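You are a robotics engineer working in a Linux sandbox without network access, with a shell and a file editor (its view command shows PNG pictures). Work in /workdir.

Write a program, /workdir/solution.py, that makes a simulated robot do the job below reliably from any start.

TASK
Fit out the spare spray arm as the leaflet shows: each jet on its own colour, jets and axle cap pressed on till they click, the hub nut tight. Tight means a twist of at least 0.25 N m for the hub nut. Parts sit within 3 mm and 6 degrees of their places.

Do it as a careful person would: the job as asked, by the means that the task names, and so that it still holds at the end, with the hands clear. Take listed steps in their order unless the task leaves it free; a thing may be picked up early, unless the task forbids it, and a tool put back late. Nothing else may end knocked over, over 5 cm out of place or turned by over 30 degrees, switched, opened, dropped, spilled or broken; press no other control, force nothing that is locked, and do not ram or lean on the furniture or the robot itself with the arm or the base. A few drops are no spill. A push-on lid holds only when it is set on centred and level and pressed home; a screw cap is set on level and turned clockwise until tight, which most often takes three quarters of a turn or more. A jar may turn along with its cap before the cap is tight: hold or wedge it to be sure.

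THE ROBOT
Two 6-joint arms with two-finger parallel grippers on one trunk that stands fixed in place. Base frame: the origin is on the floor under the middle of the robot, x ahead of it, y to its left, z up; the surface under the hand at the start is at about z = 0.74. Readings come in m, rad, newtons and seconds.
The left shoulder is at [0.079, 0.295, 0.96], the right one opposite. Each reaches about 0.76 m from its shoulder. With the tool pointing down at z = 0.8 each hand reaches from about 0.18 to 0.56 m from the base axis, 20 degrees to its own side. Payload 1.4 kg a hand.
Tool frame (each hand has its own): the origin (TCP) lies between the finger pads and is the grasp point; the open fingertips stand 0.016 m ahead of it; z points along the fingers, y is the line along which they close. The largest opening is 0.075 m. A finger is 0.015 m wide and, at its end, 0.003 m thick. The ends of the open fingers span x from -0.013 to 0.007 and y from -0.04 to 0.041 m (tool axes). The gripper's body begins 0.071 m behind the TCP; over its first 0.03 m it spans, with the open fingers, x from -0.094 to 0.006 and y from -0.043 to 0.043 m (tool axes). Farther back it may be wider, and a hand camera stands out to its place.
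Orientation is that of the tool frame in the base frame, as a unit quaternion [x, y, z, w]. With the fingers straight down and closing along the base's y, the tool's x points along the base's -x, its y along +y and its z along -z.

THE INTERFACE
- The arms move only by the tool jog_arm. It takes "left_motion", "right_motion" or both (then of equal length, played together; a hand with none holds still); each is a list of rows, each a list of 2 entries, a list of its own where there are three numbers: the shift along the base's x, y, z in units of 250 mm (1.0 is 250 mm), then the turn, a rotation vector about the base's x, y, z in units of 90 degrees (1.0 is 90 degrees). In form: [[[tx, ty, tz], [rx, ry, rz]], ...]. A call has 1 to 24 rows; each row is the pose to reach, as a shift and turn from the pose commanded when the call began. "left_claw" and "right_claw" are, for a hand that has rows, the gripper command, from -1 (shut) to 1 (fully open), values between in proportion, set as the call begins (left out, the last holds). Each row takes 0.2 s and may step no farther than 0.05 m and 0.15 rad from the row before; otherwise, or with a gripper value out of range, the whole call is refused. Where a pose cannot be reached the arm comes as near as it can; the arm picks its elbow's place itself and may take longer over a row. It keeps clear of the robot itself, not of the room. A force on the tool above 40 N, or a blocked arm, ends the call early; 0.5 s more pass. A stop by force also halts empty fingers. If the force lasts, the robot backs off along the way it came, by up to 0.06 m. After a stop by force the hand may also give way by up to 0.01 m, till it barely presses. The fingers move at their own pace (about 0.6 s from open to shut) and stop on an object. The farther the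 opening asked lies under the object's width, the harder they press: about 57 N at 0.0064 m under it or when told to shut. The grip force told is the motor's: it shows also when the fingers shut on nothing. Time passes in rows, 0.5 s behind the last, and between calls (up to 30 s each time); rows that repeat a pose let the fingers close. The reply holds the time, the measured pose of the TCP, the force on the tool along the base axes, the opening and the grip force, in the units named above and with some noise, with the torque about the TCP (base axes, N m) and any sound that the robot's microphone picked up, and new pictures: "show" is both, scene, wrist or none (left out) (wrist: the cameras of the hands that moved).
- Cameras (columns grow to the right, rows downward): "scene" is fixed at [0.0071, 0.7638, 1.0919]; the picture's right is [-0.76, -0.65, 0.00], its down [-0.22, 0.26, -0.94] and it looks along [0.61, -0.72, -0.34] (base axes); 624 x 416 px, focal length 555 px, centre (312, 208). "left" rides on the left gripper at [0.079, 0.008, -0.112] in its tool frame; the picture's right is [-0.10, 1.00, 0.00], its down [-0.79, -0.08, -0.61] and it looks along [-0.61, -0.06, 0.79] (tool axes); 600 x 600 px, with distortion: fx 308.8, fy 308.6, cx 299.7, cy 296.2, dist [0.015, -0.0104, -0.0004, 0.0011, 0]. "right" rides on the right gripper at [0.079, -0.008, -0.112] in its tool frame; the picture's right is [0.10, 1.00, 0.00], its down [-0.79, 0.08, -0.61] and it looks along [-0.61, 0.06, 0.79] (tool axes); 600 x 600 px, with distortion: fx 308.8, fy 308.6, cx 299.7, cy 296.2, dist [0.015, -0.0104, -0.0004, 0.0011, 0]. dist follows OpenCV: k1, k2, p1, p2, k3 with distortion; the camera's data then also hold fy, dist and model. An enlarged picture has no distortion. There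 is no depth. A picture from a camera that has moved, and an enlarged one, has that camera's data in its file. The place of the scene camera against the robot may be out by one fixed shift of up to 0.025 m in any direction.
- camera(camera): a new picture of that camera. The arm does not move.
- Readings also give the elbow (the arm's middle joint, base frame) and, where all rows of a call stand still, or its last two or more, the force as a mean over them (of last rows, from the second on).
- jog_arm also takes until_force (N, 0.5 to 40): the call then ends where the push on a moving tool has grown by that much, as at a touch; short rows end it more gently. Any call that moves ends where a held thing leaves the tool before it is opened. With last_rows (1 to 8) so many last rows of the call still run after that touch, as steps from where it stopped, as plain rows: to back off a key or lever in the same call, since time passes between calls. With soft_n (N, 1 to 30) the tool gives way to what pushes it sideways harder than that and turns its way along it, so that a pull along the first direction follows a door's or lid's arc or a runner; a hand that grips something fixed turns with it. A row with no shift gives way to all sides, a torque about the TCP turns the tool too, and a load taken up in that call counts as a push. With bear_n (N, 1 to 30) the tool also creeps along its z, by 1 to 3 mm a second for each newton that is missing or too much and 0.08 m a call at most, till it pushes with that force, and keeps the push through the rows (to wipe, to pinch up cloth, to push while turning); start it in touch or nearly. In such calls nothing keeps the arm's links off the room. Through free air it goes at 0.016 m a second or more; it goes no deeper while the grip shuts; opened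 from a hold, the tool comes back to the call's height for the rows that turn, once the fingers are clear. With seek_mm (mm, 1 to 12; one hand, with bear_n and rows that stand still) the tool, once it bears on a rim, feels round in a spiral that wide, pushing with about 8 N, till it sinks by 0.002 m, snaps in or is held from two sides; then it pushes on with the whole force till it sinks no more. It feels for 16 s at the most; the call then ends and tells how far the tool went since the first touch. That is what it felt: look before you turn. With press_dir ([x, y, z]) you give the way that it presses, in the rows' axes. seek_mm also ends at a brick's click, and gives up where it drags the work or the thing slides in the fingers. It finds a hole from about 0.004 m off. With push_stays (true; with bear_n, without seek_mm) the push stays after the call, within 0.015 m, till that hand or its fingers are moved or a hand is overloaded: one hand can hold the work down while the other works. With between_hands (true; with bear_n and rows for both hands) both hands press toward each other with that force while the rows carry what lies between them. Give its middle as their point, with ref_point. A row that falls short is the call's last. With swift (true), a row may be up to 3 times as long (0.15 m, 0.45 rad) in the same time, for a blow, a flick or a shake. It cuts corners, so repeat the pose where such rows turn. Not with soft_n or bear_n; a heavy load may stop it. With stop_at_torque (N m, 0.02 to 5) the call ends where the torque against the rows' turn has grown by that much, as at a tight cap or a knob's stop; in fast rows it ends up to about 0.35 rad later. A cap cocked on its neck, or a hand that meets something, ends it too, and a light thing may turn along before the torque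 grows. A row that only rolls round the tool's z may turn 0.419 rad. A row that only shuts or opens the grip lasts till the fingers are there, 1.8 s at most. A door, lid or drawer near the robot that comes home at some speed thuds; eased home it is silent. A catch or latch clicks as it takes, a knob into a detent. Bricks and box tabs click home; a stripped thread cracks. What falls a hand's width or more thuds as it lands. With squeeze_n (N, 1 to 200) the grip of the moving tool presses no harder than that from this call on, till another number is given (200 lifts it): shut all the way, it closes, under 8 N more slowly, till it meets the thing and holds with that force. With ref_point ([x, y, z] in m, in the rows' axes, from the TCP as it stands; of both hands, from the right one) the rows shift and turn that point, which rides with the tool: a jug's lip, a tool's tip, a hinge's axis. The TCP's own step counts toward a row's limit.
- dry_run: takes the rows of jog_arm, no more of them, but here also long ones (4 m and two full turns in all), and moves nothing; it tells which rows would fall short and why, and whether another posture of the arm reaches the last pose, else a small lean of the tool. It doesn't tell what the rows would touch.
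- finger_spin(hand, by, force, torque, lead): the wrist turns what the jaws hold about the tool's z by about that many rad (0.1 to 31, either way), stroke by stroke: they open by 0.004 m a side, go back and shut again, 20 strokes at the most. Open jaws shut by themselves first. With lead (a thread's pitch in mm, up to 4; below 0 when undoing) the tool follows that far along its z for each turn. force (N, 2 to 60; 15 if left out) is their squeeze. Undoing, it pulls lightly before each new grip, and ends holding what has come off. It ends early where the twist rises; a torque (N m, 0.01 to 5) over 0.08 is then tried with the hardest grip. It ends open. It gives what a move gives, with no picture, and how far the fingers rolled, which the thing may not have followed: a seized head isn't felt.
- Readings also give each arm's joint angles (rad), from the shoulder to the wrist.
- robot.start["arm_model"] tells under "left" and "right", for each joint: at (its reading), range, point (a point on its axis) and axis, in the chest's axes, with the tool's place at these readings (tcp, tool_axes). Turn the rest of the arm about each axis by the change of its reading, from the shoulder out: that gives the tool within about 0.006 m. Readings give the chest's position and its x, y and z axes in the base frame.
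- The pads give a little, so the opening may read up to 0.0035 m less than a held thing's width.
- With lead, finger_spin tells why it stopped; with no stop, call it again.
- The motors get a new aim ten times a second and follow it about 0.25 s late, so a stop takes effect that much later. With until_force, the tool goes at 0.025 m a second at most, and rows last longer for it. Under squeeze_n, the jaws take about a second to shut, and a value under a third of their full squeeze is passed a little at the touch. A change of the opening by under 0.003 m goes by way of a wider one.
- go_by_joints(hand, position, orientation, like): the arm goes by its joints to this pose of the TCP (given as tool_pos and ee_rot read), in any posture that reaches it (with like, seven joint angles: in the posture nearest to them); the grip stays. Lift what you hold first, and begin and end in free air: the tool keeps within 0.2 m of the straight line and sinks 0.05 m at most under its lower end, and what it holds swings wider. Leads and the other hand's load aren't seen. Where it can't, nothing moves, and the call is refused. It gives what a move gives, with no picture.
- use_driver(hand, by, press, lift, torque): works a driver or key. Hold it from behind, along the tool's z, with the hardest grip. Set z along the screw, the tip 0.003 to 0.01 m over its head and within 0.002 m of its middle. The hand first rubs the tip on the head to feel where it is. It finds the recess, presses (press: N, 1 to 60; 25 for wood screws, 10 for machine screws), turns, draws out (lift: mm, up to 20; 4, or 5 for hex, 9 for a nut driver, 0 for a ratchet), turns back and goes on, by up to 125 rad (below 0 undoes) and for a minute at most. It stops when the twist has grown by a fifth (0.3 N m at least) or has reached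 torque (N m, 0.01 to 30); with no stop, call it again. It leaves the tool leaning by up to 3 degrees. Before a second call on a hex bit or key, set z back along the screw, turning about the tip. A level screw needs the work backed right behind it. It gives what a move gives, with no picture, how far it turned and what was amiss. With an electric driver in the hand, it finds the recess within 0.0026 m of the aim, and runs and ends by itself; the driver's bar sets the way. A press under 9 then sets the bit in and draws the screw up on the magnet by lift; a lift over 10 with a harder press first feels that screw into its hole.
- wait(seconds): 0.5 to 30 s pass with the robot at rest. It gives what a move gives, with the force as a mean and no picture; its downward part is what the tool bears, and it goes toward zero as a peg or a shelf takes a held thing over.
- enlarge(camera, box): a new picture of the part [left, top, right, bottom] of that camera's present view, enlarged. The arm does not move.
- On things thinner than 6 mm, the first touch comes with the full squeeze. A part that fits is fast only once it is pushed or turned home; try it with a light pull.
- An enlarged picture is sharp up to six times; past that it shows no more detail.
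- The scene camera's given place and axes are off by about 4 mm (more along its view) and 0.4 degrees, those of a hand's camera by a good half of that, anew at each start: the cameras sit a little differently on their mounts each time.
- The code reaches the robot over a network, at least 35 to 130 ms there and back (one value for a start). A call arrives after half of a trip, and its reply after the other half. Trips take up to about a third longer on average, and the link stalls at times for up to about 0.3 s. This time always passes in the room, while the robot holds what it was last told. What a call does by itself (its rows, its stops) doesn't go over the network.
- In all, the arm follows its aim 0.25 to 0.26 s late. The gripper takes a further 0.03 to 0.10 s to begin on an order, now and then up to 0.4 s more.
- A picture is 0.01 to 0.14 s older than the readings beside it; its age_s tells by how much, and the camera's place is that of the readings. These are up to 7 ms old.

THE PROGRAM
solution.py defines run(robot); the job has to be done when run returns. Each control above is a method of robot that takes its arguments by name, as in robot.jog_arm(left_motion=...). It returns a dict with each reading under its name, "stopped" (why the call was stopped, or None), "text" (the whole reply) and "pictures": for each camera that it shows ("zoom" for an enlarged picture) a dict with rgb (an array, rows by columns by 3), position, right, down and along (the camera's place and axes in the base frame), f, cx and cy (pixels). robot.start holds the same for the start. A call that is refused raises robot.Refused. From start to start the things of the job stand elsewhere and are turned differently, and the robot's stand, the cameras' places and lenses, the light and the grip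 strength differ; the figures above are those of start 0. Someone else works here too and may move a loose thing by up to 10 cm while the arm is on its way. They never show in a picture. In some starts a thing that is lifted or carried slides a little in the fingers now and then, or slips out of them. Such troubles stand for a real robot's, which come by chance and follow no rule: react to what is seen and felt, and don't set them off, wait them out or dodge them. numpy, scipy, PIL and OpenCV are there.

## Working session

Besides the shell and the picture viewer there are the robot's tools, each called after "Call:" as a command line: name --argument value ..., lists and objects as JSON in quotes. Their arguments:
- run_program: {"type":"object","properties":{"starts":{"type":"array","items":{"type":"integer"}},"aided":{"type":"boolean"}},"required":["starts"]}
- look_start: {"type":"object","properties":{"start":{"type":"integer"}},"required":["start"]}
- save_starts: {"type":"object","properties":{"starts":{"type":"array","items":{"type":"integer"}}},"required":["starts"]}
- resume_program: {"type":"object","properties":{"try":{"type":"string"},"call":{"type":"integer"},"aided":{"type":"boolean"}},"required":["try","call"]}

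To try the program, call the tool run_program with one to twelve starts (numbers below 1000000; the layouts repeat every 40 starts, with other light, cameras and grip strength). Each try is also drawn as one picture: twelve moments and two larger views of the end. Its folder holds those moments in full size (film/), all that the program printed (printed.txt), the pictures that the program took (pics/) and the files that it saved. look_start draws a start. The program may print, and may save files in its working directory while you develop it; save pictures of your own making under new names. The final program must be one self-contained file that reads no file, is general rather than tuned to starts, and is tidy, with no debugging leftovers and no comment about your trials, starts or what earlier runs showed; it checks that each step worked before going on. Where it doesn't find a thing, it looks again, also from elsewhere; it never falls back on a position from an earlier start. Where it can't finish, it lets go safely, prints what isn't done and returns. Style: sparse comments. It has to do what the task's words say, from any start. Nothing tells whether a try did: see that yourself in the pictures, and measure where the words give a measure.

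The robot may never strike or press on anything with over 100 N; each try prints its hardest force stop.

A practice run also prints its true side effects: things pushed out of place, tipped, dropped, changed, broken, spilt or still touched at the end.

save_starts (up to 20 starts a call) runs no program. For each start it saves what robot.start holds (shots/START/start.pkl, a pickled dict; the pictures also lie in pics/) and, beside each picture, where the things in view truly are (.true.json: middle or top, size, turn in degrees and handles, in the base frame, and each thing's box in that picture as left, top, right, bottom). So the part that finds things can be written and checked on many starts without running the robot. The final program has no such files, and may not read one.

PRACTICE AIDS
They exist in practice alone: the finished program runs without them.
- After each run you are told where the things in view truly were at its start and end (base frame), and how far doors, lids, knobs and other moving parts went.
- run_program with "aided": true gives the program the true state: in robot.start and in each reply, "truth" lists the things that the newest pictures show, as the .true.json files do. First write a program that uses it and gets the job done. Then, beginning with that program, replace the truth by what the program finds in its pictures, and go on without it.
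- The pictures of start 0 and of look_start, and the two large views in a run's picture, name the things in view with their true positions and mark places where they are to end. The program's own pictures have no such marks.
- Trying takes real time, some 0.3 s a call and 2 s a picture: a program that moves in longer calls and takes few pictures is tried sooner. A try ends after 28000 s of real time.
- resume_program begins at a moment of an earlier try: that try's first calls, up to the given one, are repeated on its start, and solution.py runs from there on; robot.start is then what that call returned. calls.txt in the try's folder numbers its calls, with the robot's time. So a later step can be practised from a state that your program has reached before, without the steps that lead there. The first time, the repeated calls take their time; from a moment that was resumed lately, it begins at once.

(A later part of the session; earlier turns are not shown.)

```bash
            options = []
            for cost, yaw in sorted(zip(costs, yaws)):
                pose = pose_of(spot, yaw, lean)
                if not within_reach(*pose, self.side, -0.03, -0.1) or options and cost > min(options)[0]:
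                    continue
                for spare, extra in (0.007, 0), (0.003, 0.5), (0.0003, 2):
                    if self.reaches(*pose, spare) and self.reaches(*raised(pose, rise), spare):
                        options.append((cost + extra, yaw, lean))
                        break
            found += sorted(options)[:1]
        return sorted(found)


''')
import os; os.remove(p); os.rename('src/e_bench.py','src/d_bench.py')
p='src/a_geometry.py'; s=open(p).read()
a=s.index('def inverse'); b=s.index('def gravity_load')
s=s[:a]+'''def solve(pos, rot, side):
    """Joint angles for a tool pose, and by how much the arm stays short of its full stretch."""
    w = pos - rot @ TOOL - shoulder(side)
    heading = np.arctan2(w[1], w[0])
    m = about_z(-heading) @ rot
    pitch = np.arctan2(m[0, 2], m[2, 2]) % (2 * np.pi)
    out = np.hypot(w[0], w[1]) - 0.02 - WRIST * np.sin(pitch)
    up = w[2] - WRIST * np.cos(pitch)
    c = np.clip((out**2 + up**2 - UPPER_ARM**2 - FOREARM**2) / (2 * UPPER_ARM * FOREARM), -1, 1)
    elbow = np.arccos(c)
    lift = np.arctan2(out, up) - np.arctan2(FOREARM * np.sin(elbow), UPPER_ARM + FOREARM * c)
    q = np.array([-side * heading, lift, elbow + ELBOW_BEND, pitch - lift - elbow - ELBOW_BEND,
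                  np.pi / 2 + side * np.arcsin(m[1, 2]), -side * np.arctan2(m[1, 0], m[1, 1])])
    return q, UPPER_ARM + FOREARM - np.hypot(out, up)


'''+s[b:]
s=s.replace("    q = inverse(pos, rot, side)\n    p, r = forward","    q = solve(pos, rot, side)[0]\n    p, r = forward")
a=s.index('def within_reach')
s=s[:a]+'''def within_reach(pos, rot, side, spare, spare_angle=0.04):
    """Whether a motor pose keeps off the arm's full stretch and off the joint stops."""
    q, slack = solve(pos, rot, side)
    return bool(slack > spare and np.minimum(q - JOINT_RANGE[:, 0], JOINT_RANGE[:, 1] - q).min() > spare_angle)


'''
open(p,'w').write(s)
p='src/d_bench.py'; s=open(p).read()
s=s.replace('''class Bench:''','''class Room:
    """A height map, for judging how closely a hand passes things."""

    def __init__(self, heights):
        self.heights = heights
        self.margins = [(TABLE + cv2.dilate(heights + margin * MM * (heights > 6 * MM), disc_kernel(margin * MM)), weight)
                        for margin, weight in ((0, 6), (2, 1.5), (4, 0.4), (8, 0.1), (16, 0.02))]

    def cost(self, points):
        at = cells(points)
        return sum(weight * np.clip((tops[at] - points[..., 2]).max(-1) / MM, 0, 5) for tops, weight in self.margins)

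    def level_under(self, points):
        """How high the lowest of the points should pass there."""
        above = points[:, 2] - points[:, 2].min()
        return np.clip((self.margins[-1][0][cells(points)] - above).max(), TABLE + 0.036, TABLE + 0.078)


class Bench:''')
s=s.replace('''        self.bare = self.clutter == 0
''','''        self.bare = self.crowded = self.clutter > 0
''')
s=s.replace('''        self.filled = False
''','''        self.tried = self.clicked = self.filled = False
''')
s=s.replace('''    def thin_out(self):''','''    def scan(self, view):
        """Brings the trays and parts up to date with a new view."""
        self.refit_trays(view)
        fresh = sorted(self.sightings(view), key=lambda p: -p.weight)
        for part in self.parts:
            same = [p for p in fresh if p.kind == part.kind and norm(p.middle() - part.middle()) < 0.018]
            fresh = [p for p in fresh if p not in same]
            in_plain_view = view.sees(part.middle() + circle(part.shape.radius + 0.008, 0, 12)[0]).all()
            if same and in_plain_view and view.scale(part.pos) > 900:
                part.pos = part.pos + (same[0].middle() - part.middle()) * [1, 1, 0]
                part.weight = max(part.weight, 0.8 * same[0].weight)
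            elif not same and in_plain_view and view.scale(part.pos) > 900:
                part.weight *= 0.5
        for part in fresh:
            part.weight *= 0.8 * min(1, part.scale / 900)
        self.parts += fresh
        self.thin_out()

    def thin_out(self):''')
s=s.replace("            if not any(part.overlaps(other) for other in kept):","            if part.weight > 0.12 and not any(part.overlaps(other) for other in kept):")
s=s.replace("for part in self.parts if part is not without]","for part in self.parts if part is not without and part.weight > 0.3]")
s=s.rstrip()+'''

    def room(self, without=None):
        return Room(self.heights(without))

    def free_spots(self, hands, without=None):
        """Bare places between the trays for setting a part down, the best first."""
        free = (self.heights(without) == 0) & self.bare
        space = cv2.distanceTransform(free.astype(np.uint8), cv2.DIST_L2, 5) * CELL
        spots = grid(np.arange(-0.15, 0.13, 0.01), np.arange(-0.26, 0.261, 0.01), [0]) + self.calibration.arm_pose()[0]
        spots = spots[(space[cells(spots)] > 0.03) & (spots[:, 0] > 0.26)]
        costs = -3 * np.minimum(space[cells(spots)], 0.065)
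        for hand in hands:
            costs += np.abs(hand.distance(spots) - 0.38) ** 2 * 4
        best = []
        for spot in spots[np.argsort(costs)]:
            if len(best) < 6 and all(norm(spot - other) > 0.04 for other in best):
                best.append(spot)
        return best


'''
open(p,'w').write(s)
p='src/c_vision.py'; s=open(p).read()
s=s.replace('''    def shows(self, pixels):''','''    def hide_part(self, shape, pos, axis):
        """Masks a part but for what shows through its bore."""
        before = self.hidden.copy()
        self.hide(shape.hull(pos, axis), MM)
        if shape.bore > 5 * MM:
            through = np.ones_like(before)
            for z in 0, shape.height:
                rim = self.project(circle(shape.bore - 0.8 * MM, z, 24)[0] @ swing(UP, axis).T + pos)
                through &= cv2.fillConvexPoly(0 * before, np.round(rim).astype(np.int32), 1)
            self.hidden = np.where(through, before, self.hidden)

    def shows(self, pixels):''')
open(p,'w').write(s)
E
cat > src/f_job.py <<'E'
# ---------------------------------------------------------------- the job

LEANS = np.r_[np.arange(-25, 46, 5), 48, 51, 53, 55] * DEG
FLEX = 0.25 * MM  # per newton: what the arm gives upward beyond its readings
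TIGHT = 0.55


def openings(shape):
    """The finger gaps for holding a part, for letting go of it and for coming down on it."""
    return shape.width, shape.width + 0.009, min(0.075, 2 * shape.radius + 0.013)


class Job:
    def __init__(self, robot):
        self.calibration = Calibration()
        self.hands = [Hand(robot, name, self.calibration) for name in ("left", "right")]
        self.bench = Bench(self.calibration)
        self.active = None
        self.lost_at = None
        self.searches = 0

    # ---- looking

    def park(self, hand):
        yaw = 45 * DEG * hand.side
        hand.travel((shoulder(hand.side) + 0.31 * about_z(yaw)[:, 0], tool_rotation(yaw)), self.bench.room())

    def use(self, hand):
        if self.active not in (None, hand):
            self.park(self.active)
        self.active = hand
        return hand

    def nearest_hand(self, point):
        return min(self.hands, key=lambda hand: hand.distance(point))

    def look_at(self, hand, point, height=0.28, aside=0.0):
        room = self.bench.room()
        pose = hand.vantage(point, height, room, aside)
        if pose is None:
            return None
        try:
            self.use(hand).travel(pose, room, opening=None if hand.load else 0.075)
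        except Setback:
            hand.check_load()
        return hand.look()

    def sight_arm(self, view, expected=True):
        """Updates the calibration from a view; returns the spray arm's pose for that hand, or None."""
        hand, covered = view.hand, self.bench.covered_stubs()
        hand.correct(view)
        if hand.load:
            part = hand.carried()
            view.hide_part(part.shape, part.pos, part.axis)
        fit = expected and fit_arm(view, *self.calibration.arm_pose(), covered, 0.02)
        if not fit or fit.support < 0.7:
            guess = spot_arm(view)
            other = guess and fit_arm(view, *guess, covered, 0.06)
            if other and other.agrees.sum() > 80 and other.support > 0.7:
                fit = other
        return self.calibration.update(hand.side, view.reading, view, fit) if fit else None

    def sweep_for_arm(self, hand):
        """Views from high up, until one shows the spray arm; returns them and its rough place."""
        views = []
        for heading, radius in (-35, 0.36), (-10, 0.4), (-55, 0.36), (-30, 0.27), (-60, 0.42), (15, 0.33):
            yaw = heading * DEG * hand.side
            pose = shoulder(hand.side) + radius * about_z(yaw)[:, 0], tool_rotation(yaw)
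            self.use(hand).travel(hand.nearest_in_reach(*pose), self.bench.room(), opening=None if hand.load else 0.075)
            views.append(hand.look())
            guess = spot_arm(views[-1])
            fit = guess and fit_arm(views[-1], *guess, self.bench.covered_stubs(), 0.06)
            if fit and fit.support > 0.7:
                return views, fit.pos * [1, 1, 0] + TABLE * UP
        raise Setback("the spray arm is not to be seen")

    def survey(self):
        """Calibrates each hand on the spray arm and charts the table."""
        for hand in self.hands:
            self.park(hand)
        views = []
        for hand in self.hands[::-1]:
            own, hub = self.sweep_for_arm(hand)
            for x, y in (-0.17, 0.14), (-0.17, 0.4), (0.14, 0.42), (0.14, 0.2):
                own.append(self.look_at(hand, hub + [x, y * hand.side, 0]))
            own = [hand.wide] + [view for view in own if view]
            hand.camera_shift = camera_shift(own)
            for view in own:
                self.sight_arm(view, expected=False)
            for y, aside in (0.05, 0), (0.1, 40), (0.1, -40):
                own.append(self.look_at(hand, hub + [0, y * hand.side, 0], 0.2, aside * DEG * hand.side))
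                if own[-1]:
                    self.sight_arm(own[-1])
            views += [view for view in own if view]
        self.bench.chart([view.hand.correct(view) for view in views])

    def candidates(self, seat, least):
        """The sightings that may be a part for this seat, the handiest first."""
        wanted = sum(s.kind == seat.kind and not s.filled for s in self.bench.seats)
        parts = sorted((p for p in self.bench.parts if p.kind == seat.kind and p.weight > least),
                       key=lambda p: -p.weight)[:wanted]
        hand = self.nearest_hand(seat.point(self.calibration.arm_pose(), 0))
        return sorted(parts, key=lambda p: abs(hand.distance(p.pos) - 0.4) - 0.2 * p.weight
                      + 0.3 * ((p.pos[1] - self.calibration.arm_pose()[0][1]) * seat.xy[1] < 0))

    def search(self, seat):
        """A part for this seat; looks round where it was last, then all over the table."""
        self.searches += 1
        aside = (0, 25, -25)[self.searches % 3] * DEG
        hub = self.calibration.arm_pose()[0]
        last = hub if self.lost_at is None else self.lost_at * [1, 1, 0] + TABLE * UP
        spots = hub + grid([-0.2, -0.03, 0.16], np.arange(-0.5, 0.51, 0.2), [0])
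        for spot in [last] + sorted(spots, key=lambda s: norm(s - last) + ((s - hub)[1] * (last - hub)[1] < 0) * 0.1):
            if self.candidates(seat, 0.35):
                break
            view = self.look_at(self.nearest_hand(spot), spot, 0.26, aside)
            if view:
                self.sight_arm(view)
                self.bench.scan(view.hand.correct(view))
        for part in self.candidates(seat, 0.35) or self.candidates(seat, 0):
            return part
        raise Setback(f"no {seat.kind} is to be seen")

    def examine(self, hand, part):
        """Measures a loose part in a close view, however it lies."""
        view = hand.look_closely(part.middle(), part.shape.radius + 0.02)
        fit = resting_part(view, part.kind, part.middle(), self.bench.rests(part.kind, part.pos))
        if fit is None:
            self.bench.parts.remove(part)
            self.lost_at = part.pos
            raise Setback(f"the {part.kind} is not where it was seen")
        part.pos, part.axis, part.weight = fit.pos, fit.rot[:, 2], 1.0
        if part.axis[2] > np.cos(8 * DEG):
            part.axis = UP

    def measure_load(self, hand):
        """Finds how the load sits in the fingers."""
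        part = hand.carried()
        view = hand.look_closely(part.middle(), 1.3 * part.shape.radius + 0.01)
        fit = held_part(view, part.kind, part.pos, part.axis)
        if fit is None:
            raise Setback(f"the {part.kind} sits badly in the fingers")
        hand.load = Part(part.kind, (fit.pos - view.tool[0]) @ view.tool[1], fit.rot[:, 2] @ view.tool[1])

    # ---- picking up and setting down

    def grip_spot(self, part):
        if part.axis is UP:
            return part.pos + UP * part.shape.bite
        low = part.shape.hull(part.pos, part.axis)[:, 2].min()
        return np.r_[part.middle()[:2], max(low + 2 * MM, part.middle()[2] - 6 * MM)]

    def seat_stances(self, hand, seat, leans):
        spot = seat.point(self.calibration.arm_pose(), seat.foot + max(seat.shape.bite, 2 * MM))
        return hand.stances(spot, openings(seat.shape)[1:2], self.bench.room_at(seat), leans,
                            rise=seat.top - seat.foot + 0.012)

    def pick_stances(self, hand, part, leans, yaws=None):
        spot, room = self.grip_spot(part), self.bench.room(part)
        spot[2] = max(spot[2], self.bench.floor(spot) + 2.5 * MM)
        gaps = np.linspace(*openings(part.shape)[::2], 3)
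        if yaws is None and spot[0] < 0.28:
            heading = bearing(spot, hand.side)
            return sorted(stance for aside in np.arange(-100, 101, 20) * DEG
                          for stance in hand.stances(spot, gaps, room, leans, [heading + aside]))
        return hand.stances(spot, gaps, room, leans, yaws)

    def first_clear(self, plans, part):
        """The cheapest of the plans (cost, hand, yaw, lean, ...) that keeps off the robot's body."""
        spot = self.grip_spot(part)
        for plan in sorted(plans, key=lambda p: p[0])[:60]:
            _, hand, yaw, lean = plan[:4]
            if spot[0] > 0.32 or self.use(hand).clears_robot(grip_pose(spot, yaw, lean), self.bench.room(part)):
                return plan[1:]
        raise Setback(f"the {part.kind} is out of reach")

    def plan_pick(self, part, seat):
        """Hand, yaw and lean for picking a part, and the lean for setting it down if it needs a new grip."""
        if part.axis is not UP:
            return self.plan_righting(part)
        plans = []
        for hand in self.hands:
            if hand.distance(part.pos) < 0.76:
                switch = 0.3 * (hand is not self.active)
                seating = {lean: cost for cost, _, lean in self.seat_stances(hand, seat, LEANS[LEANS < 41 * DEG])}
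                for cost, yaw, lean in self.pick_stances(hand, part, LEANS):
                    plans.append((switch + cost + 3 + 4 * part.regrips, hand, yaw, lean, lean))
                    if lean in seating:
                        plans.append((switch + cost + seating[lean], hand, yaw, lean, None))
        return self.first_clear(plans, part)

    def plan_righting(self, part):
        """The fingers close across the part's axis, so that a change of lean tips it up."""
        tilt, heading = angle_between(part.axis, UP), np.arctan2(part.axis[1], part.axis[0])
        plans = []
        for hand in self.hands:
            for way, limit in (1, 50 * DEG), (-1, -40 * DEG):
                yaws = None if tilt > 165 * DEG else [heading + (way < 0) * np.pi]
                for cost, yaw, lean in self.pick_stances(hand, part, np.r_[-40, -35, -30] * DEG, yaws) + \
                        self.pick_stances(hand, part, LEANS, yaws):
                    change = min(tilt, way * (limit - lean))
                    if tilt - change < 0.75 * np.arctan2(2 * part.shape.radius, part.shape.height):
                        cost += 4 * (tilt - change)
                    elif tilt > 140 * DEG:
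                        cost += 10 * (tilt - change)
                    else:
                        cost, change = cost + 10, 0
                    plans.append((cost, hand, yaw, lean, lean + way * change))
        return self.first_clear(plans, part)

    def pick(self, hand, part, yaw, lean):
        """From above the part: down, shut and up."""
        spot, floor = self.grip_spot(part), self.bench.floor(part.pos)
        flat = part.shape.bite < 0 and spot[2] < floor + 4 * MM
        pose = grip_pose(spot, yaw, lean)
        above = hand.pose()[0][2] - pose[0][2]
        hand.go(raised(pose, above), raised(pose, 0.005), step=0.008, opening=openings(part.shape)[2])
        if not hand.lower(np.zeros(3), pose[0] - UP * 0.005 * flat, 0.003):
            hand.ease_off()
            if hand.pose()[0][2] > pose[0][2] + 0.004:
                raise Setback(f"the fingers came down on something beside the {part.kind}")
        pos, rot = hand.pose()
        hand.grip(0)
        self.bench.parts.remove(part)
        hand.load = Part(part.kind, (part.pos - pos) @ rot * [1, 0, 1], unit(part.axis @ rot * [1, 0, 1]))
        hand.check_load()
        hand.shift(UP * 0.02, step=0.007)
        hand.check_load()

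    def let_go(self, hand, rise):
        opening, hand.load = openings(hand.load.shape)[1], None
        hand.ease_off()
        hand.grip(max(opening, hand.gap + 0.009))
        hand.shift(UP * rise, step=0.01)

    def set_down(self, hand, taker, lean=None):
        """Sets the load on a free place that the taker can reach."""
        load, room = hand.load, self.bench.room()
        lean = yaw_and_lean(hand.pose()[1])[1] if lean is None else lean

        def pose_of(spot, yaw, lean):
            rot = tool_rotation(yaw, lean)
            low = (np.vstack([load.shape.hull(load.pos, load.axis), FINGER]) @ rot.T)[:, 2].min()
            return spot - np.r_[(rot @ load.middle())[:2], low], rot

        plans = [(cost + 0.1 * rank, spot, yaw) for rank, spot in enumerate(self.bench.free_spots([hand, taker]))
                 for cost, yaw, _ in hand.stances(spot + UP * MM, openings(load.shape)[1:2], room, [lean], pose_of=pose_of)]
        if not plans:
            raise Setback(f"there is no room to set the {load.kind} down")
        pose = pose_of(*min(plans, key=lambda p: p[0])[1:], lean)
        hand.travel(raised(pose, 0.012), room)
        hand.lower(np.zeros(3), pose[0] - UP * 0.012, 0.003, steer=0)
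        hand.ease_off()
        hand.check_load()
        part = hand.carried()
        if part.axis[2] > 0.7:
            part.pos, part.axis = np.r_[part.pos[:2], TABLE], UP
        self.bench.parts.append(part)
        self.let_go(hand, 0.03)
        return part

    def fetch(self, seat):
        """Returns a hand that holds a part for this seat in a grip fit for putting it on."""
        for _ in range(8):
            part = self.search(seat)
            hand, yaw, lean, _ = self.plan_pick(part, seat)
            seen_at, opening = part.middle(), openings(part.shape)[2]
            over = raised(grip_pose(self.grip_spot(part), yaw, lean), 0.06)
            self.use(hand).travel(hand.nearest_in_reach(*over), self.bench.room(), opening=opening + 0.02)
            self.bench.scan(hand.look())
            if part not in self.candidates(seat, 0):
                self.lost_at = seen_at
                continue
            for _ in range(3):
                height = part.shape.hull(part.pos, part.axis)[:, 2].max() + 0.012
                over = grip_pose(np.r_[self.grip_spot(part)[:2], max(height, TABLE + 0.036)], yaw, lean)
                self.use(hand).travel(hand.nearest_in_reach(*over), self.bench.room(), opening=opening)
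                self.examine(hand, part)
                stance = hand, yaw, lean
                hand, yaw, lean, put_lean = self.plan_pick(part, seat)
                if hand is stance[0] and abs(wrap(yaw - stance[1])) + abs(lean - stance[2]) < 22 * DEG:
                    break
            else:
                continue
            self.pick(hand, part, yaw, lean)
            if put_lean is None:
                return hand
            taker = hand if part.axis is not UP else self.nearest_hand(seat.point(self.calibration.arm_pose(), 0))
            self.set_down(hand, taker, put_lean).regrips = part.regrips + (part.axis is UP)
        raise Setback(f"no {seat.kind} could be picked up")

    # ---- putting on

    def find_arm(self, hand):
        """The spray arm's pose from where the hand is; if it is gone, finds it anew and raises."""
        arm = self.sight_arm(hand.look())
        if arm is None:
            view = self.look_at(hand, self.calibration.arm_pose()[0])
            if not (view and self.sight_arm(view)):
                self.sight_arm(self.sweep_for_arm(hand)[0][-1])
        return arm

    def line_up(self, hand, seat):
        """Brings the load upright over the seat's post; returns the post's place at table height."""
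        for _ in range(5):
            lean = yaw_and_lean(swing(hand.carried().axis, UP) @ hand.pose()[1])[1]
            stances = self.seat_stances(hand, seat, [lean]) or self.seat_stances(hand, seat, [lean + 2 * DEG])
            if not stances:
                raise Setback(f"the {seat.kind} cannot be put on in this grip")
            rot = tool_rotation(*stances[0][1:])
            over = seat.point(self.calibration.arm_pose(), seat.top + 0.012)
            if norm(hand.at(hand.load.pos) - over) < 0.02 and norm(turn_of(rot @ hand.pose()[1].T)) < 0.3:
                hand.go((over - rot @ hand.load.pos, rot), step=0.01)
            else:
                hand.travel((over - rot @ hand.load.pos, rot), self.bench.room())
            self.measure_load(hand)
            arm = self.find_arm(hand)
            part = hand.carried()
            if arm and norm((seat.point(arm, seat.top) - part.pos)[:2]) < 0.006 and part.axis[2] > np.cos(3 * DEG):
                return seat.point(arm, seat.top) - UP * seat.top
        raise Setback(f"the {seat.kind} could not be lined up")

    def foot_height(self, hand, base):
        return hand.at(hand.load.pos)[2] - base[2] + FLEX * max(hand.force[2], 0)

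    def push_home(self, hand, seat, base):
        """Sinks the load down the post; tells whether it got to its seat."""
        def clicked():
            return seat.clicks and ("snap" in hand.sounds or "click" in hand.sounds)

        bottom = base + UP * (seat.foot - 0.012)
        hand.lower(hand.load.pos, bottom, 0.0035, steer=0, until=clicked)
        if seat.clicks and not clicked() and self.foot_height(hand, base) < seat.top - 0.002:
            hand.lower(hand.load.pos, bottom, 0.003, steer=0, force=22, until=clicked)
        hand.check_load()
        if clicked():
            seat.clicked = True
            hand.lower(hand.load.pos, bottom, 0.003, steer=0, force=9)
            return True
        return self.foot_height(hand, base) < seat.foot + min(0.006, (seat.top - seat.foot) / 2)

    def put_on(self, hand, seat):
        hand.sounds = ""
        for outward in 0, 1.2, -1.2, 2.4, -2.4:
            base = self.line_up(hand, seat)
            base += about_z(yaw_and_lean(hand.pose()[1])[0])[:, 0] * outward * MM
            seat.tried = True
            hand.lower(hand.load.pos, base + UP * (seat.top + 0.001), 0.002)
            if self.push_home(hand, seat, base):
                self.let_go(hand, seat.top - seat.foot + 0.025)
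                return
            hand.ease_off()
            hand.shift(UP * (seat.top + 0.008 - self.foot_height(hand, base)), step=0.005)
        raise Setback(f"the {seat.kind} would not go on")

    def find_on(self, seat):
        """The hand that looked, and the part if it is on the seat's post."""
        hand = self.active
        for aside in None, 0, 30, -30:
            if aside is None:
                view = hand.look()
            else:
                point = seat.point(self.calibration.arm_pose(), 0)
                hand = self.nearest_hand(point)
                view = self.look_at(hand, point, 0.21, aside * DEG)
            arm = view and self.sight_arm(view)
            if arm and view.sees(seat.point(arm, seat.foot)):
                view = hand.look_closely(seat.point(arm, (seat.foot + seat.top) / 2), seat.shape.radius + 0.022)
                fit = part_on_post(view, seat.kind, seat.point(arm, seat.foot), seat.top - seat.foot)
                if fit or aside is not None:
                    return hand, fit and Part(seat.kind, fit.pos), seat.point(arm, 0)
        raise Setback("the spray arm is not to be seen")

    def take_hold(self, hand, part, yaw, lean):
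        """Grips a part that sits on the spray arm."""
        pose = grip_pose(self.grip_spot(part), yaw, lean)
        hand.go(raised(pose, max(0.005, hand.pose()[0][2] - pose[0][2])), raised(pose, 0.005), step=0.008)
        hand.lower(np.zeros(3), pose[0], 0.003)
        hand.ease_off()
        pos, rot = hand.pose()
        hand.grip(0)
        if hand.gap < 0.6 * part.shape.width:
            raise Setback(f"the fingers missed the {part.kind}")
        return Part(part.kind, (part.pos - pos) @ rot, UP @ rot)

    def hover_at(self, hand, seat, height, yaw, lean, room):
        """Comes over a part on its post with open fingers; returns it as this hand finds it."""
        over = seat.point(self.calibration.arm_pose(), max(seat.top, height + seat.shape.height) + 0.012)
        hand.travel(grip_pose(over, yaw, lean), room, opening=openings(seat.shape)[2])
        arm = self.sight_arm(hand.look()) or self.calibration.arm_pose()
        return Part(seat.kind, seat.point(arm, height))

    def press_again(self, hand, seat, height):
        _, yaw, lean = self.seat_stances(hand, seat, LEANS)[0]
        part = self.hover_at(hand, seat, height, yaw, lean, self.bench.room())
        hand.load = self.take_hold(hand, part, yaw, lean)
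        hand.sounds = ""
        if self.push_home(hand, seat, part.pos - UP * height):
            self.let_go(hand, seat.top - seat.foot + 0.025)
        else:
            hand.ease_off()
            hand.shift(UP * (seat.top + 0.008 - height), step=0.005)
            self.put_on(hand, seat)

    def fill(self, seat):
        trouble, pressed = None, 0
        for _ in range(12):
            try:
                hand, part, base = self.find_on(seat) if seat.tried else (None, None, None)
                height = part and part.pos[2] - base[2]
                if seat.clicked or part and height < seat.foot + 0.003 and (pressed or not seat.clicks):
                    seat.filled = True
                    return
                if part:
                    pressed += 1
                    self.press_again(hand, seat, height)
                else:
                    seat.tried = False
                    self.put_on(self.fetch(seat), seat)
            except Setback as setback:
                trouble = setback
                self.free_hands()
        raise trouble or Setback(f"the {seat.kind} does not sit right")

    def free_hands(self):
        for hand in self.hands:
            if hand.holds():
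                try:
                    hand.ease_off()
                    self.set_down(hand, hand)
                except Setback:
                    pass
            if hand.holds():
                hand.lower(np.zeros(3), hand.pose()[0] - 0.15 * UP, 0.004, steer=0)
            if hand.load:
                self.lost_at = hand.pose()[0]
                self.let_go(hand, 0.02)
            hand.ease_off()

    # ---- the nut

    def plan_strokes(self, hand, seat, room):
        """The lean and the widest range of yaws in which the hand can turn the nut."""
        spot = seat.point(self.calibration.arm_pose(), seat.foot)
        yaws = bearing(spot, hand.side) + np.arange(-90, 91, 10) * DEG
        points, best = hand.outline([0.055]), (0, None)
        for lean in np.arange(0, 46, 5) * DEG:
            poses = [grip_pose(spot, yaw, lean) for yaw in yaws]
            good = [hand.reaches(*pose, 0.008) and hand.reaches(*raised(pose, 0.03))
                    and room.cost(points @ pose[1].T + pose[0]) < 0.2 for pose in poses]
            for i, j in grid(*[np.arange(len(yaws))] * 2):
                if 2 < j - i <= 11 and all(good[i:j + 1]):
                    score = 2 + yaws[j] - yaws[i] - 2 * lean - 0.1 * abs(yaws[i] + yaws[j])
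                    best = max(best, (score, (lean, yaws[j], yaws[i])), key=lambda b: b[0])
        if best[1] is None:
            raise Setback("there is no room to turn the nut")
        return best[1]

    def tighten(self, seat):
        """One hand holds the spray arm by its end jet; the other turns the nut stroke by stroke."""
        hub = self.calibration.arm_pose()[0]
        hand = self.nearest_hand(hub)
        helper = self.use(self.hands[hand is self.hands[0]])
        end = self.bench.seats[0 if helper.side > 0 else len(STUBS) - 1]
        heights = self.bench.room_at(end).heights
        paint(heights, hub + circle(0.115, 0, 24)[0], 0.4)
        _, yaw, lean = helper.stances(end.point(self.calibration.arm_pose(), end.foot + JET.bite),
                                      [openings(JET)[2]], Room(heights), LEANS, rise=0.03)[0]
        self.take_hold(helper, self.hover_at(helper, end, end.foot, yaw, lean, self.bench.room()), yaw, lean)
        try:
            helper.shift(-UP * 0.003)
            heights = self.bench.room_at(seat).heights
            paint(heights, helper.outline([0.02]) @ helper.pose()[1].T + helper.pose()[0], 0.4)
            lean, first, last = self.plan_strokes(hand, seat, Room(heights))
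            nut = self.hover_at(hand, seat, seat.foot, first, lean, Room(np.maximum(heights, self.bench.heights())))
            self.turn_nut(hand, seat, nut, lean, first, last)
        finally:
            for each in hand, helper:
                each.grip(min(0.075, each.gap + 0.012))
                each.shift(UP * 0.03, step=0.01)
                self.park(each)
            self.active = None

    def turn_nut(self, hand, seat, nut, lean, first, last):
        for _ in range(40):
            self.take_hold(hand, nut, first, lean)
            pos, rot = true_pose(*hand.command, hand.side, self.calibration.errors(hand.side))
            arc = [(nut.pos + about_z(a) @ (pos - nut.pos) - UP * 0.002, about_z(a) @ rot)
                   for a in np.linspace(0, last - first, 1 + int((first - last) / 0.09))[1:]]
            if hand.glide([hand.motor(*pose) for pose in arc], stop_at_torque=TIGHT):
                return
            hand.grip(0.056)
            hand.go(*[grip_pose(self.grip_spot(nut) + UP * 0.005, yaw, lean)
                      for yaw in np.linspace(last, first, 1 + int((first - last) / 0.11))])
            arm = self.sight_arm(hand.look()) or self.calibration.arm_pose()
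            view = hand.look_closely(nut.middle(), 0.036)
            fit = part_on_post(view, "nut", seat.point(arm, 0.036), 0.014)
            if fit is None:
                raise Setback("the nut is not on the hub")
            nut = Part("nut", fit.pos)
        raise Setback("the nut does not get tight")

    def work(self):
        self.survey()
        for seat in self.bench.seats:
            self.fill(seat)
            if seat.kind == "nut":
                self.tighten(seat)
                seat.foot = 38 * MM
        self.use(None)


def run(robot):
    Job(robot).work()
E
python3 - <<'E'
p='/workdir/src/d_bench.py'; s=open(p).read()
s=s.replace('''    def free_spots(''','''    def room_at(self, seat):
        """The room without the seat's own post and what lies under the seat."""
        heights = self.heights()
        own = 0 * heights
        paint(own, seat.point(self.calibration.arm_pose(), 0) + circle(0.03, 0, 24)[0], 1)
        paint(own, placed(ARM_OUTLINE * 1.1, self.calibration.arm_pose()), 0.5)
        return Room(np.where((own == 1) | (own > 0) & (heights < DECK + MM), 0, heights))

    def free_spots(''')
s=s.replace('''pos, axis, weight
''','''pos, axis, weight
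        self.scale = self.regrips = 0
''')
open(p,'w').write(s)
p='/workdir/src/c_vision.py'; s=open(p).read()
s=s.replace('''def arm_edges(''','''def best_of(fits, least):
    best = max(fits, key=lambda fit: fit.quality)
    return best if best.quality > least else None


def resting_part(view, kind, middle, levels):
    """A loose part near middle, upright on one of the levels or toppled on the last, or None."""
    shape = SHAPES[kind]
    upright = best_of([fit_part(view, kind, np.r_[middle[:2], z], UP, 0.012, [0.005] * 3 + [0.02, 0.02, 0.003],
                                z == levels[-1]) for z in levels], -1)
    if upright.quality > 0.85:
        return upright
    if upright.quality > 0.3:
        middle = upright.pos
    fits = []
    tilts = [90, 118] if shape is JET else [115] if kind == "bush" else [90]
    for tilt, heading in np.r_[[[180, 0]], grid(tilts, np.arange(0, 360, 30))] * DEG:
        axis = about_z(heading) @ [np.sin(tilt), 0, np.cos(tilt)]
        pos = middle - axis * shape.height / 2
        pos[2] += levels[-1] - shape.hull(pos, axis)[:, 2].min()
        fits.append(fit_part(view, kind, pos, axis, 0.006, [0.15 if tilt < 3 else 0.005] * 3 + [0.02, 0.02, 0.002]))
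        fits[-1].quality -= 0.08
    return best_of([upright] + fits, 0.6)


def held_part(view, kind, pos, axis):
    """A part between the fingers, which may have slid or swung there, or None."""
    fits = [fit_part(view, kind, pos, axis, 0.004, [0.05] * 3 + [0.003] * 3)]
    if fits[0].quality < 0.85:
        half = SHAPES[kind].height / 2
        for angle in np.arange(-36, 37, 12) * DEG:
            swung = turn(view.tool[1][:, 1] * angle) @ axis
            fits.append(fit_part(view, kind, pos + (axis - swung) * half, swung, 0.008, [0.1] * 3 + [0.004] * 3))
            fits[-1].quality -= 0.04
    return best_of(fits, 0.55)


def part_on_post(view, kind, seat, travel):
    """A part that is on a post, at most travel above its seat, or None."""
    fits = [fit_part(view, kind, seat + UP * rise, UP, 0.002, [0.03] * 3 + [0.0004, 0.0004, 0.004], False)
            for rise in np.arange(0, travel + 0.002, 0.004)]
    return best_of([fit for fit in fits if norm((fit.pos - seat)[:2]) < 0.004] or fits[:1], 0.6)


def arm_edges(''')
s=s.replace("grey[y:y + h, x:x + w].mean() > 0.3","grey[max(0, y - 3):y + h + 3, max(0, x - 3):x + w + 3].mean() > 0.25")
open(p,'w').write(s)
E
cat > dev/dbg.py <<'E'


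# ================= dev only
import pickle, time, traceback
np.set_printoptions(precision=2, suppress=True, linewidth=200)
LOGF = open('log.txt', 'w'); VIEWS = []; FITS = []; DEPTH = [0]; STATE = dict(clock=0, calls=0, truth=[])
def log(*a): print(' '.join(' '.join(str(x) for x in a).split(' ')), file=LOGF, flush=True)
def mm(v): return '(' + ','.join('%.1f' % x for x in np.ravel(v) * 1e3) + ')'
def nn(v, f='%.1f'): return '(' + ','.join(f % x for x in np.ravel(v)) + ')'
def show(x):
    if isinstance(x, Hand): return x.name[0].upper()
    if isinstance(x, View): return 'v%d' % x.id
    if isinstance(x, Seat): return 'seat[%s %d]' % (x.kind, x.xy[1] * 1e3)
    if isinstance(x, Part): return '%s%s%s w%.2f' % (x.kind, mm(x.pos), '' if x.axis is UP else nn(x.axis, '%.2f'), x.weight)
    if isinstance(x, Fit): return 'fit%s%s s%.2f n%d q%.2f' % (mm(x.pos), nn(x.rot[:, 2], '%.2f'), x.support, x.agrees.sum(), getattr(x, 'quality', 0))
    if isinstance(x, Room): return ''
    if isinstance(x, np.ndarray): return mm(x) if x.ndim == 1 else 'R' + nn(turn_of(x) / DEG)
    if isinstance(x, (float, np.floating)): return '%.3f' % x
    if isinstance(x, (list, tuple)): return '[' + ' '.join(show(y) for y in x) + ']'
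    return str(x)
def trace(owner, name, enter=False, after=None):
    f = owner[name] if isinstance(owner, dict) else getattr(owner, name); k = 0 if isinstance(owner, dict) else 1
    def g(*a, **o):
        head = ' '.join(show(x) for x in a[k:])
        if enter: log('%s>%s %s t%.0f c%d' % (' ' * DEPTH[0], name, head, STATE['clock'], STATE['calls']))
        DEPTH[0] += 1
        try: r = f(*a, **o)
        except Setback as e:
            if not hasattr(e, 'told'): e.told = 1; log('SETBACK in', name, head, ':', e, 't%.0f' % STATE['clock'])
            raise
        finally: DEPTH[0] -= 1
        if not enter or after: log('%s%s %s = %s %s' % (' ' * DEPTH[0], name, head, show(r), after(r, *a) if after else ''))
        return r
    owner.__setitem__(name, g) if isinstance(owner, dict) else setattr(owner, name, g)
_vo = Hand.view_of
def view_of(self, picture):
    v = _vo(self, picture); v.id = len(VIEWS)
    VIEWS.append(dict(pic={**picture, 'rgb': None}, call=STATE['calls'], tool=v.tool, mount=v.mount, gap=v.gap, hand=self.name, reading=self.reading, clock=STATE['clock'], truth=STATE['truth'], arm=self.calibration.arm_pose()))
    return v
Hand.view_of = view_of
_pl = Hand.play
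def play(self, poses, opening=None, **o):
    r = _pl(self, poses, opening, **o); p, rot = self.pose()
    extra = [l for l in self.reply['text'].split('\n') if not l.startswith(('clock', 'left_', 'right_', 'chest'))]
    log('!' if r or extra else '\t', self.name[0], self.reply['clock'], 'n%d' % len(poses), mm(p), nn(np.array(yaw_and_lean(rot)) / DEG), 'lag' + mm(self.reading[0] - poses[-1][0]), nn(turn_of(self.reading[1] @ poses[-1][1].T) / DEG), 'F' + nn(self.force), 'M' + nn(self.moment, '%.2f'), 'gap' + mm(self.gap), o or '', r or '', extra or '')
    return r
Hand.play = play
class Spy:
    def __init__(s, r): s.r, s.start, s.Refused = r, r.start, r.Refused
    def __getattr__(s, n):
        def f(**k):
            r = getattr(s.r, n)(**k); STATE['calls'] += 1; STATE['clock'] = r.get('clock', STATE['clock']); STATE['truth'] = r.get('truth') or STATE['truth']; return r
        return f
def true_at(seat):
    T = STATE['truth']; a = [t for t in T if t['name'] == 'spare spray arm']
    if not a: return ''
    R = about_z((a[0]['yaw'] + 90) * DEG); out = []
    for t in T:
        if seat.kind.split()[0] in t['name'] and 'yaw' in t:
            d = (np.array(t['centre']) - a[0]['centre']) @ R - np.r_[seat.xy, 0]; d[2] = t['centre'][2] - TABLE - seat.shape.height / 2
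            if norm(d[:2]) < .02: out.append('TRUE%s tilt%d yaw%d' % (mm(d), t['tilt'], t['yaw']))
    return ' '.join(out) + ' arm%s%d' % (mm(a[0]['centre'][:2]), a[0]['yaw'] + 90)
def keep(tag):
    def f(r, view, kind, *a):
        if r: FITS.append((tag, view.id, kind, r.pos, r.rot, r.quality, a))
        else: FITS.append((tag, view.id, kind, None, None, 0, a))
        return ''
    return f
for n in 'fill tighten set_down press_again free_hands pick'.split(): trace(Job, n, True)
trace(Job, 'survey', True, lambda r, j: show(j.bench.parts) + show([t[0] for t in j.bench.trays]) + show([h.camera_shift for h in j.hands]))
for n in 'plan_pick sight_arm plan_strokes'.split(): trace(Job, n)
trace(Job, 'measure_load', after=lambda r, j, h: show(h.load))
trace(Job, 'find_on', after=lambda r, j, s: (mm(r[1].pos - r[2]) if r[1] else '') + true_at(s))
trace(Job, 'push_home', after=lambda r, j, h, s, b: 'foot%s h%.1f F%.0f %s' % (mm(h.at(h.load.pos) - b), j.foot_height(h, b) * 1e3, h.force[2], true_at(s)))
for n in 'resting_part held_part part_on_post'.split(): trace(globals(), n, after=keep(n))
_run = run
def run(robot):
    t = time.process_time()
    try: _run(Spy(robot))
    except Exception: log('CRASH', traceback.format_exc())
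    log('END cpu %.0f clock %.0f' % (time.process_time() - t, STATE['clock']))
    pickle.dump(VIEWS, open('views.pkl', 'wb')); pickle.dump(FITS, open('fits.pkl', 'wb'))
E
cat src/*.py dev/dbg.py > solution.py; cd /tmp && python3 -m pyflakes /workdir/solution.py 2>&1 | head; python3 -c "
import runpy; print('run' in runpy.run_path('/workdir/solution.py'))"; head -5 /workdir/runs/011_start2/calls.txt | cut -c1-150; tail -3 /workdir/runs/011_start2/calls.txt | cut -c1-100; ls /workdir/runs/011_start2/pics | grep png | head -8; df -h /workdir | tail -1; du -sh /workdir/runs
```

```text
python3.13: No module named pyflakes
True
1 2.0 s jog_arm
2 5.6 s jog_arm
3 6.6 s jog_arm
4 6.6 s camera
5 8.4 s jog_arm
45 43.9 s dry_run
46 44.0 s dry_run
47 44.1 s dry_run
000_left.png
000_right.png
000_scene.png
005_left.png
007_left.png
010_left.png
012_left.png
014_left.png
/dev/vda        252G  2.3G   79G   3% /
624M	/workdir/runs
```

```bash
cd /workdir && wc -l src/*.py dev/*.py && ls runs
```

```text
   139 src/a_geometry.py
   103 src/b_shapes.py
   383 src/c_vision.py
   251 src/d_bench.py
   306 src/e_hand.py
   514 src/f_job.py
    89 dev/ba.py
    59 dev/base0.py
    32 dev/col.py
    82 dev/dbg.py
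    23 dev/dbg0.py
    23 dev/e1.py
    36 dev/e2.py
    18 dev/e3.py
    70 dev/e4.py
    82 dev/e5.py
    17 dev/e6.py
    13 dev/e7.py
    53 dev/fing.py
    19 dev/kerr.py
    23 dev/kin0.py
    32 dev/lib.py
    66 dev/prof.py
    11 dev/sheet.py
     7 dev/truth.py
    27 dev/vis0.py
    13 dev/vw.py
  2491 total
003_start0
004_start0
005_start0
005_start11
005_start7
006_start0
006_start3
007_start0
007_start40
008_start30
008_start7
008_start8
009_start30
009_start7
009_start8
010_start8
011_start13
011_start2
011_start25
011_start33
011_start6
```

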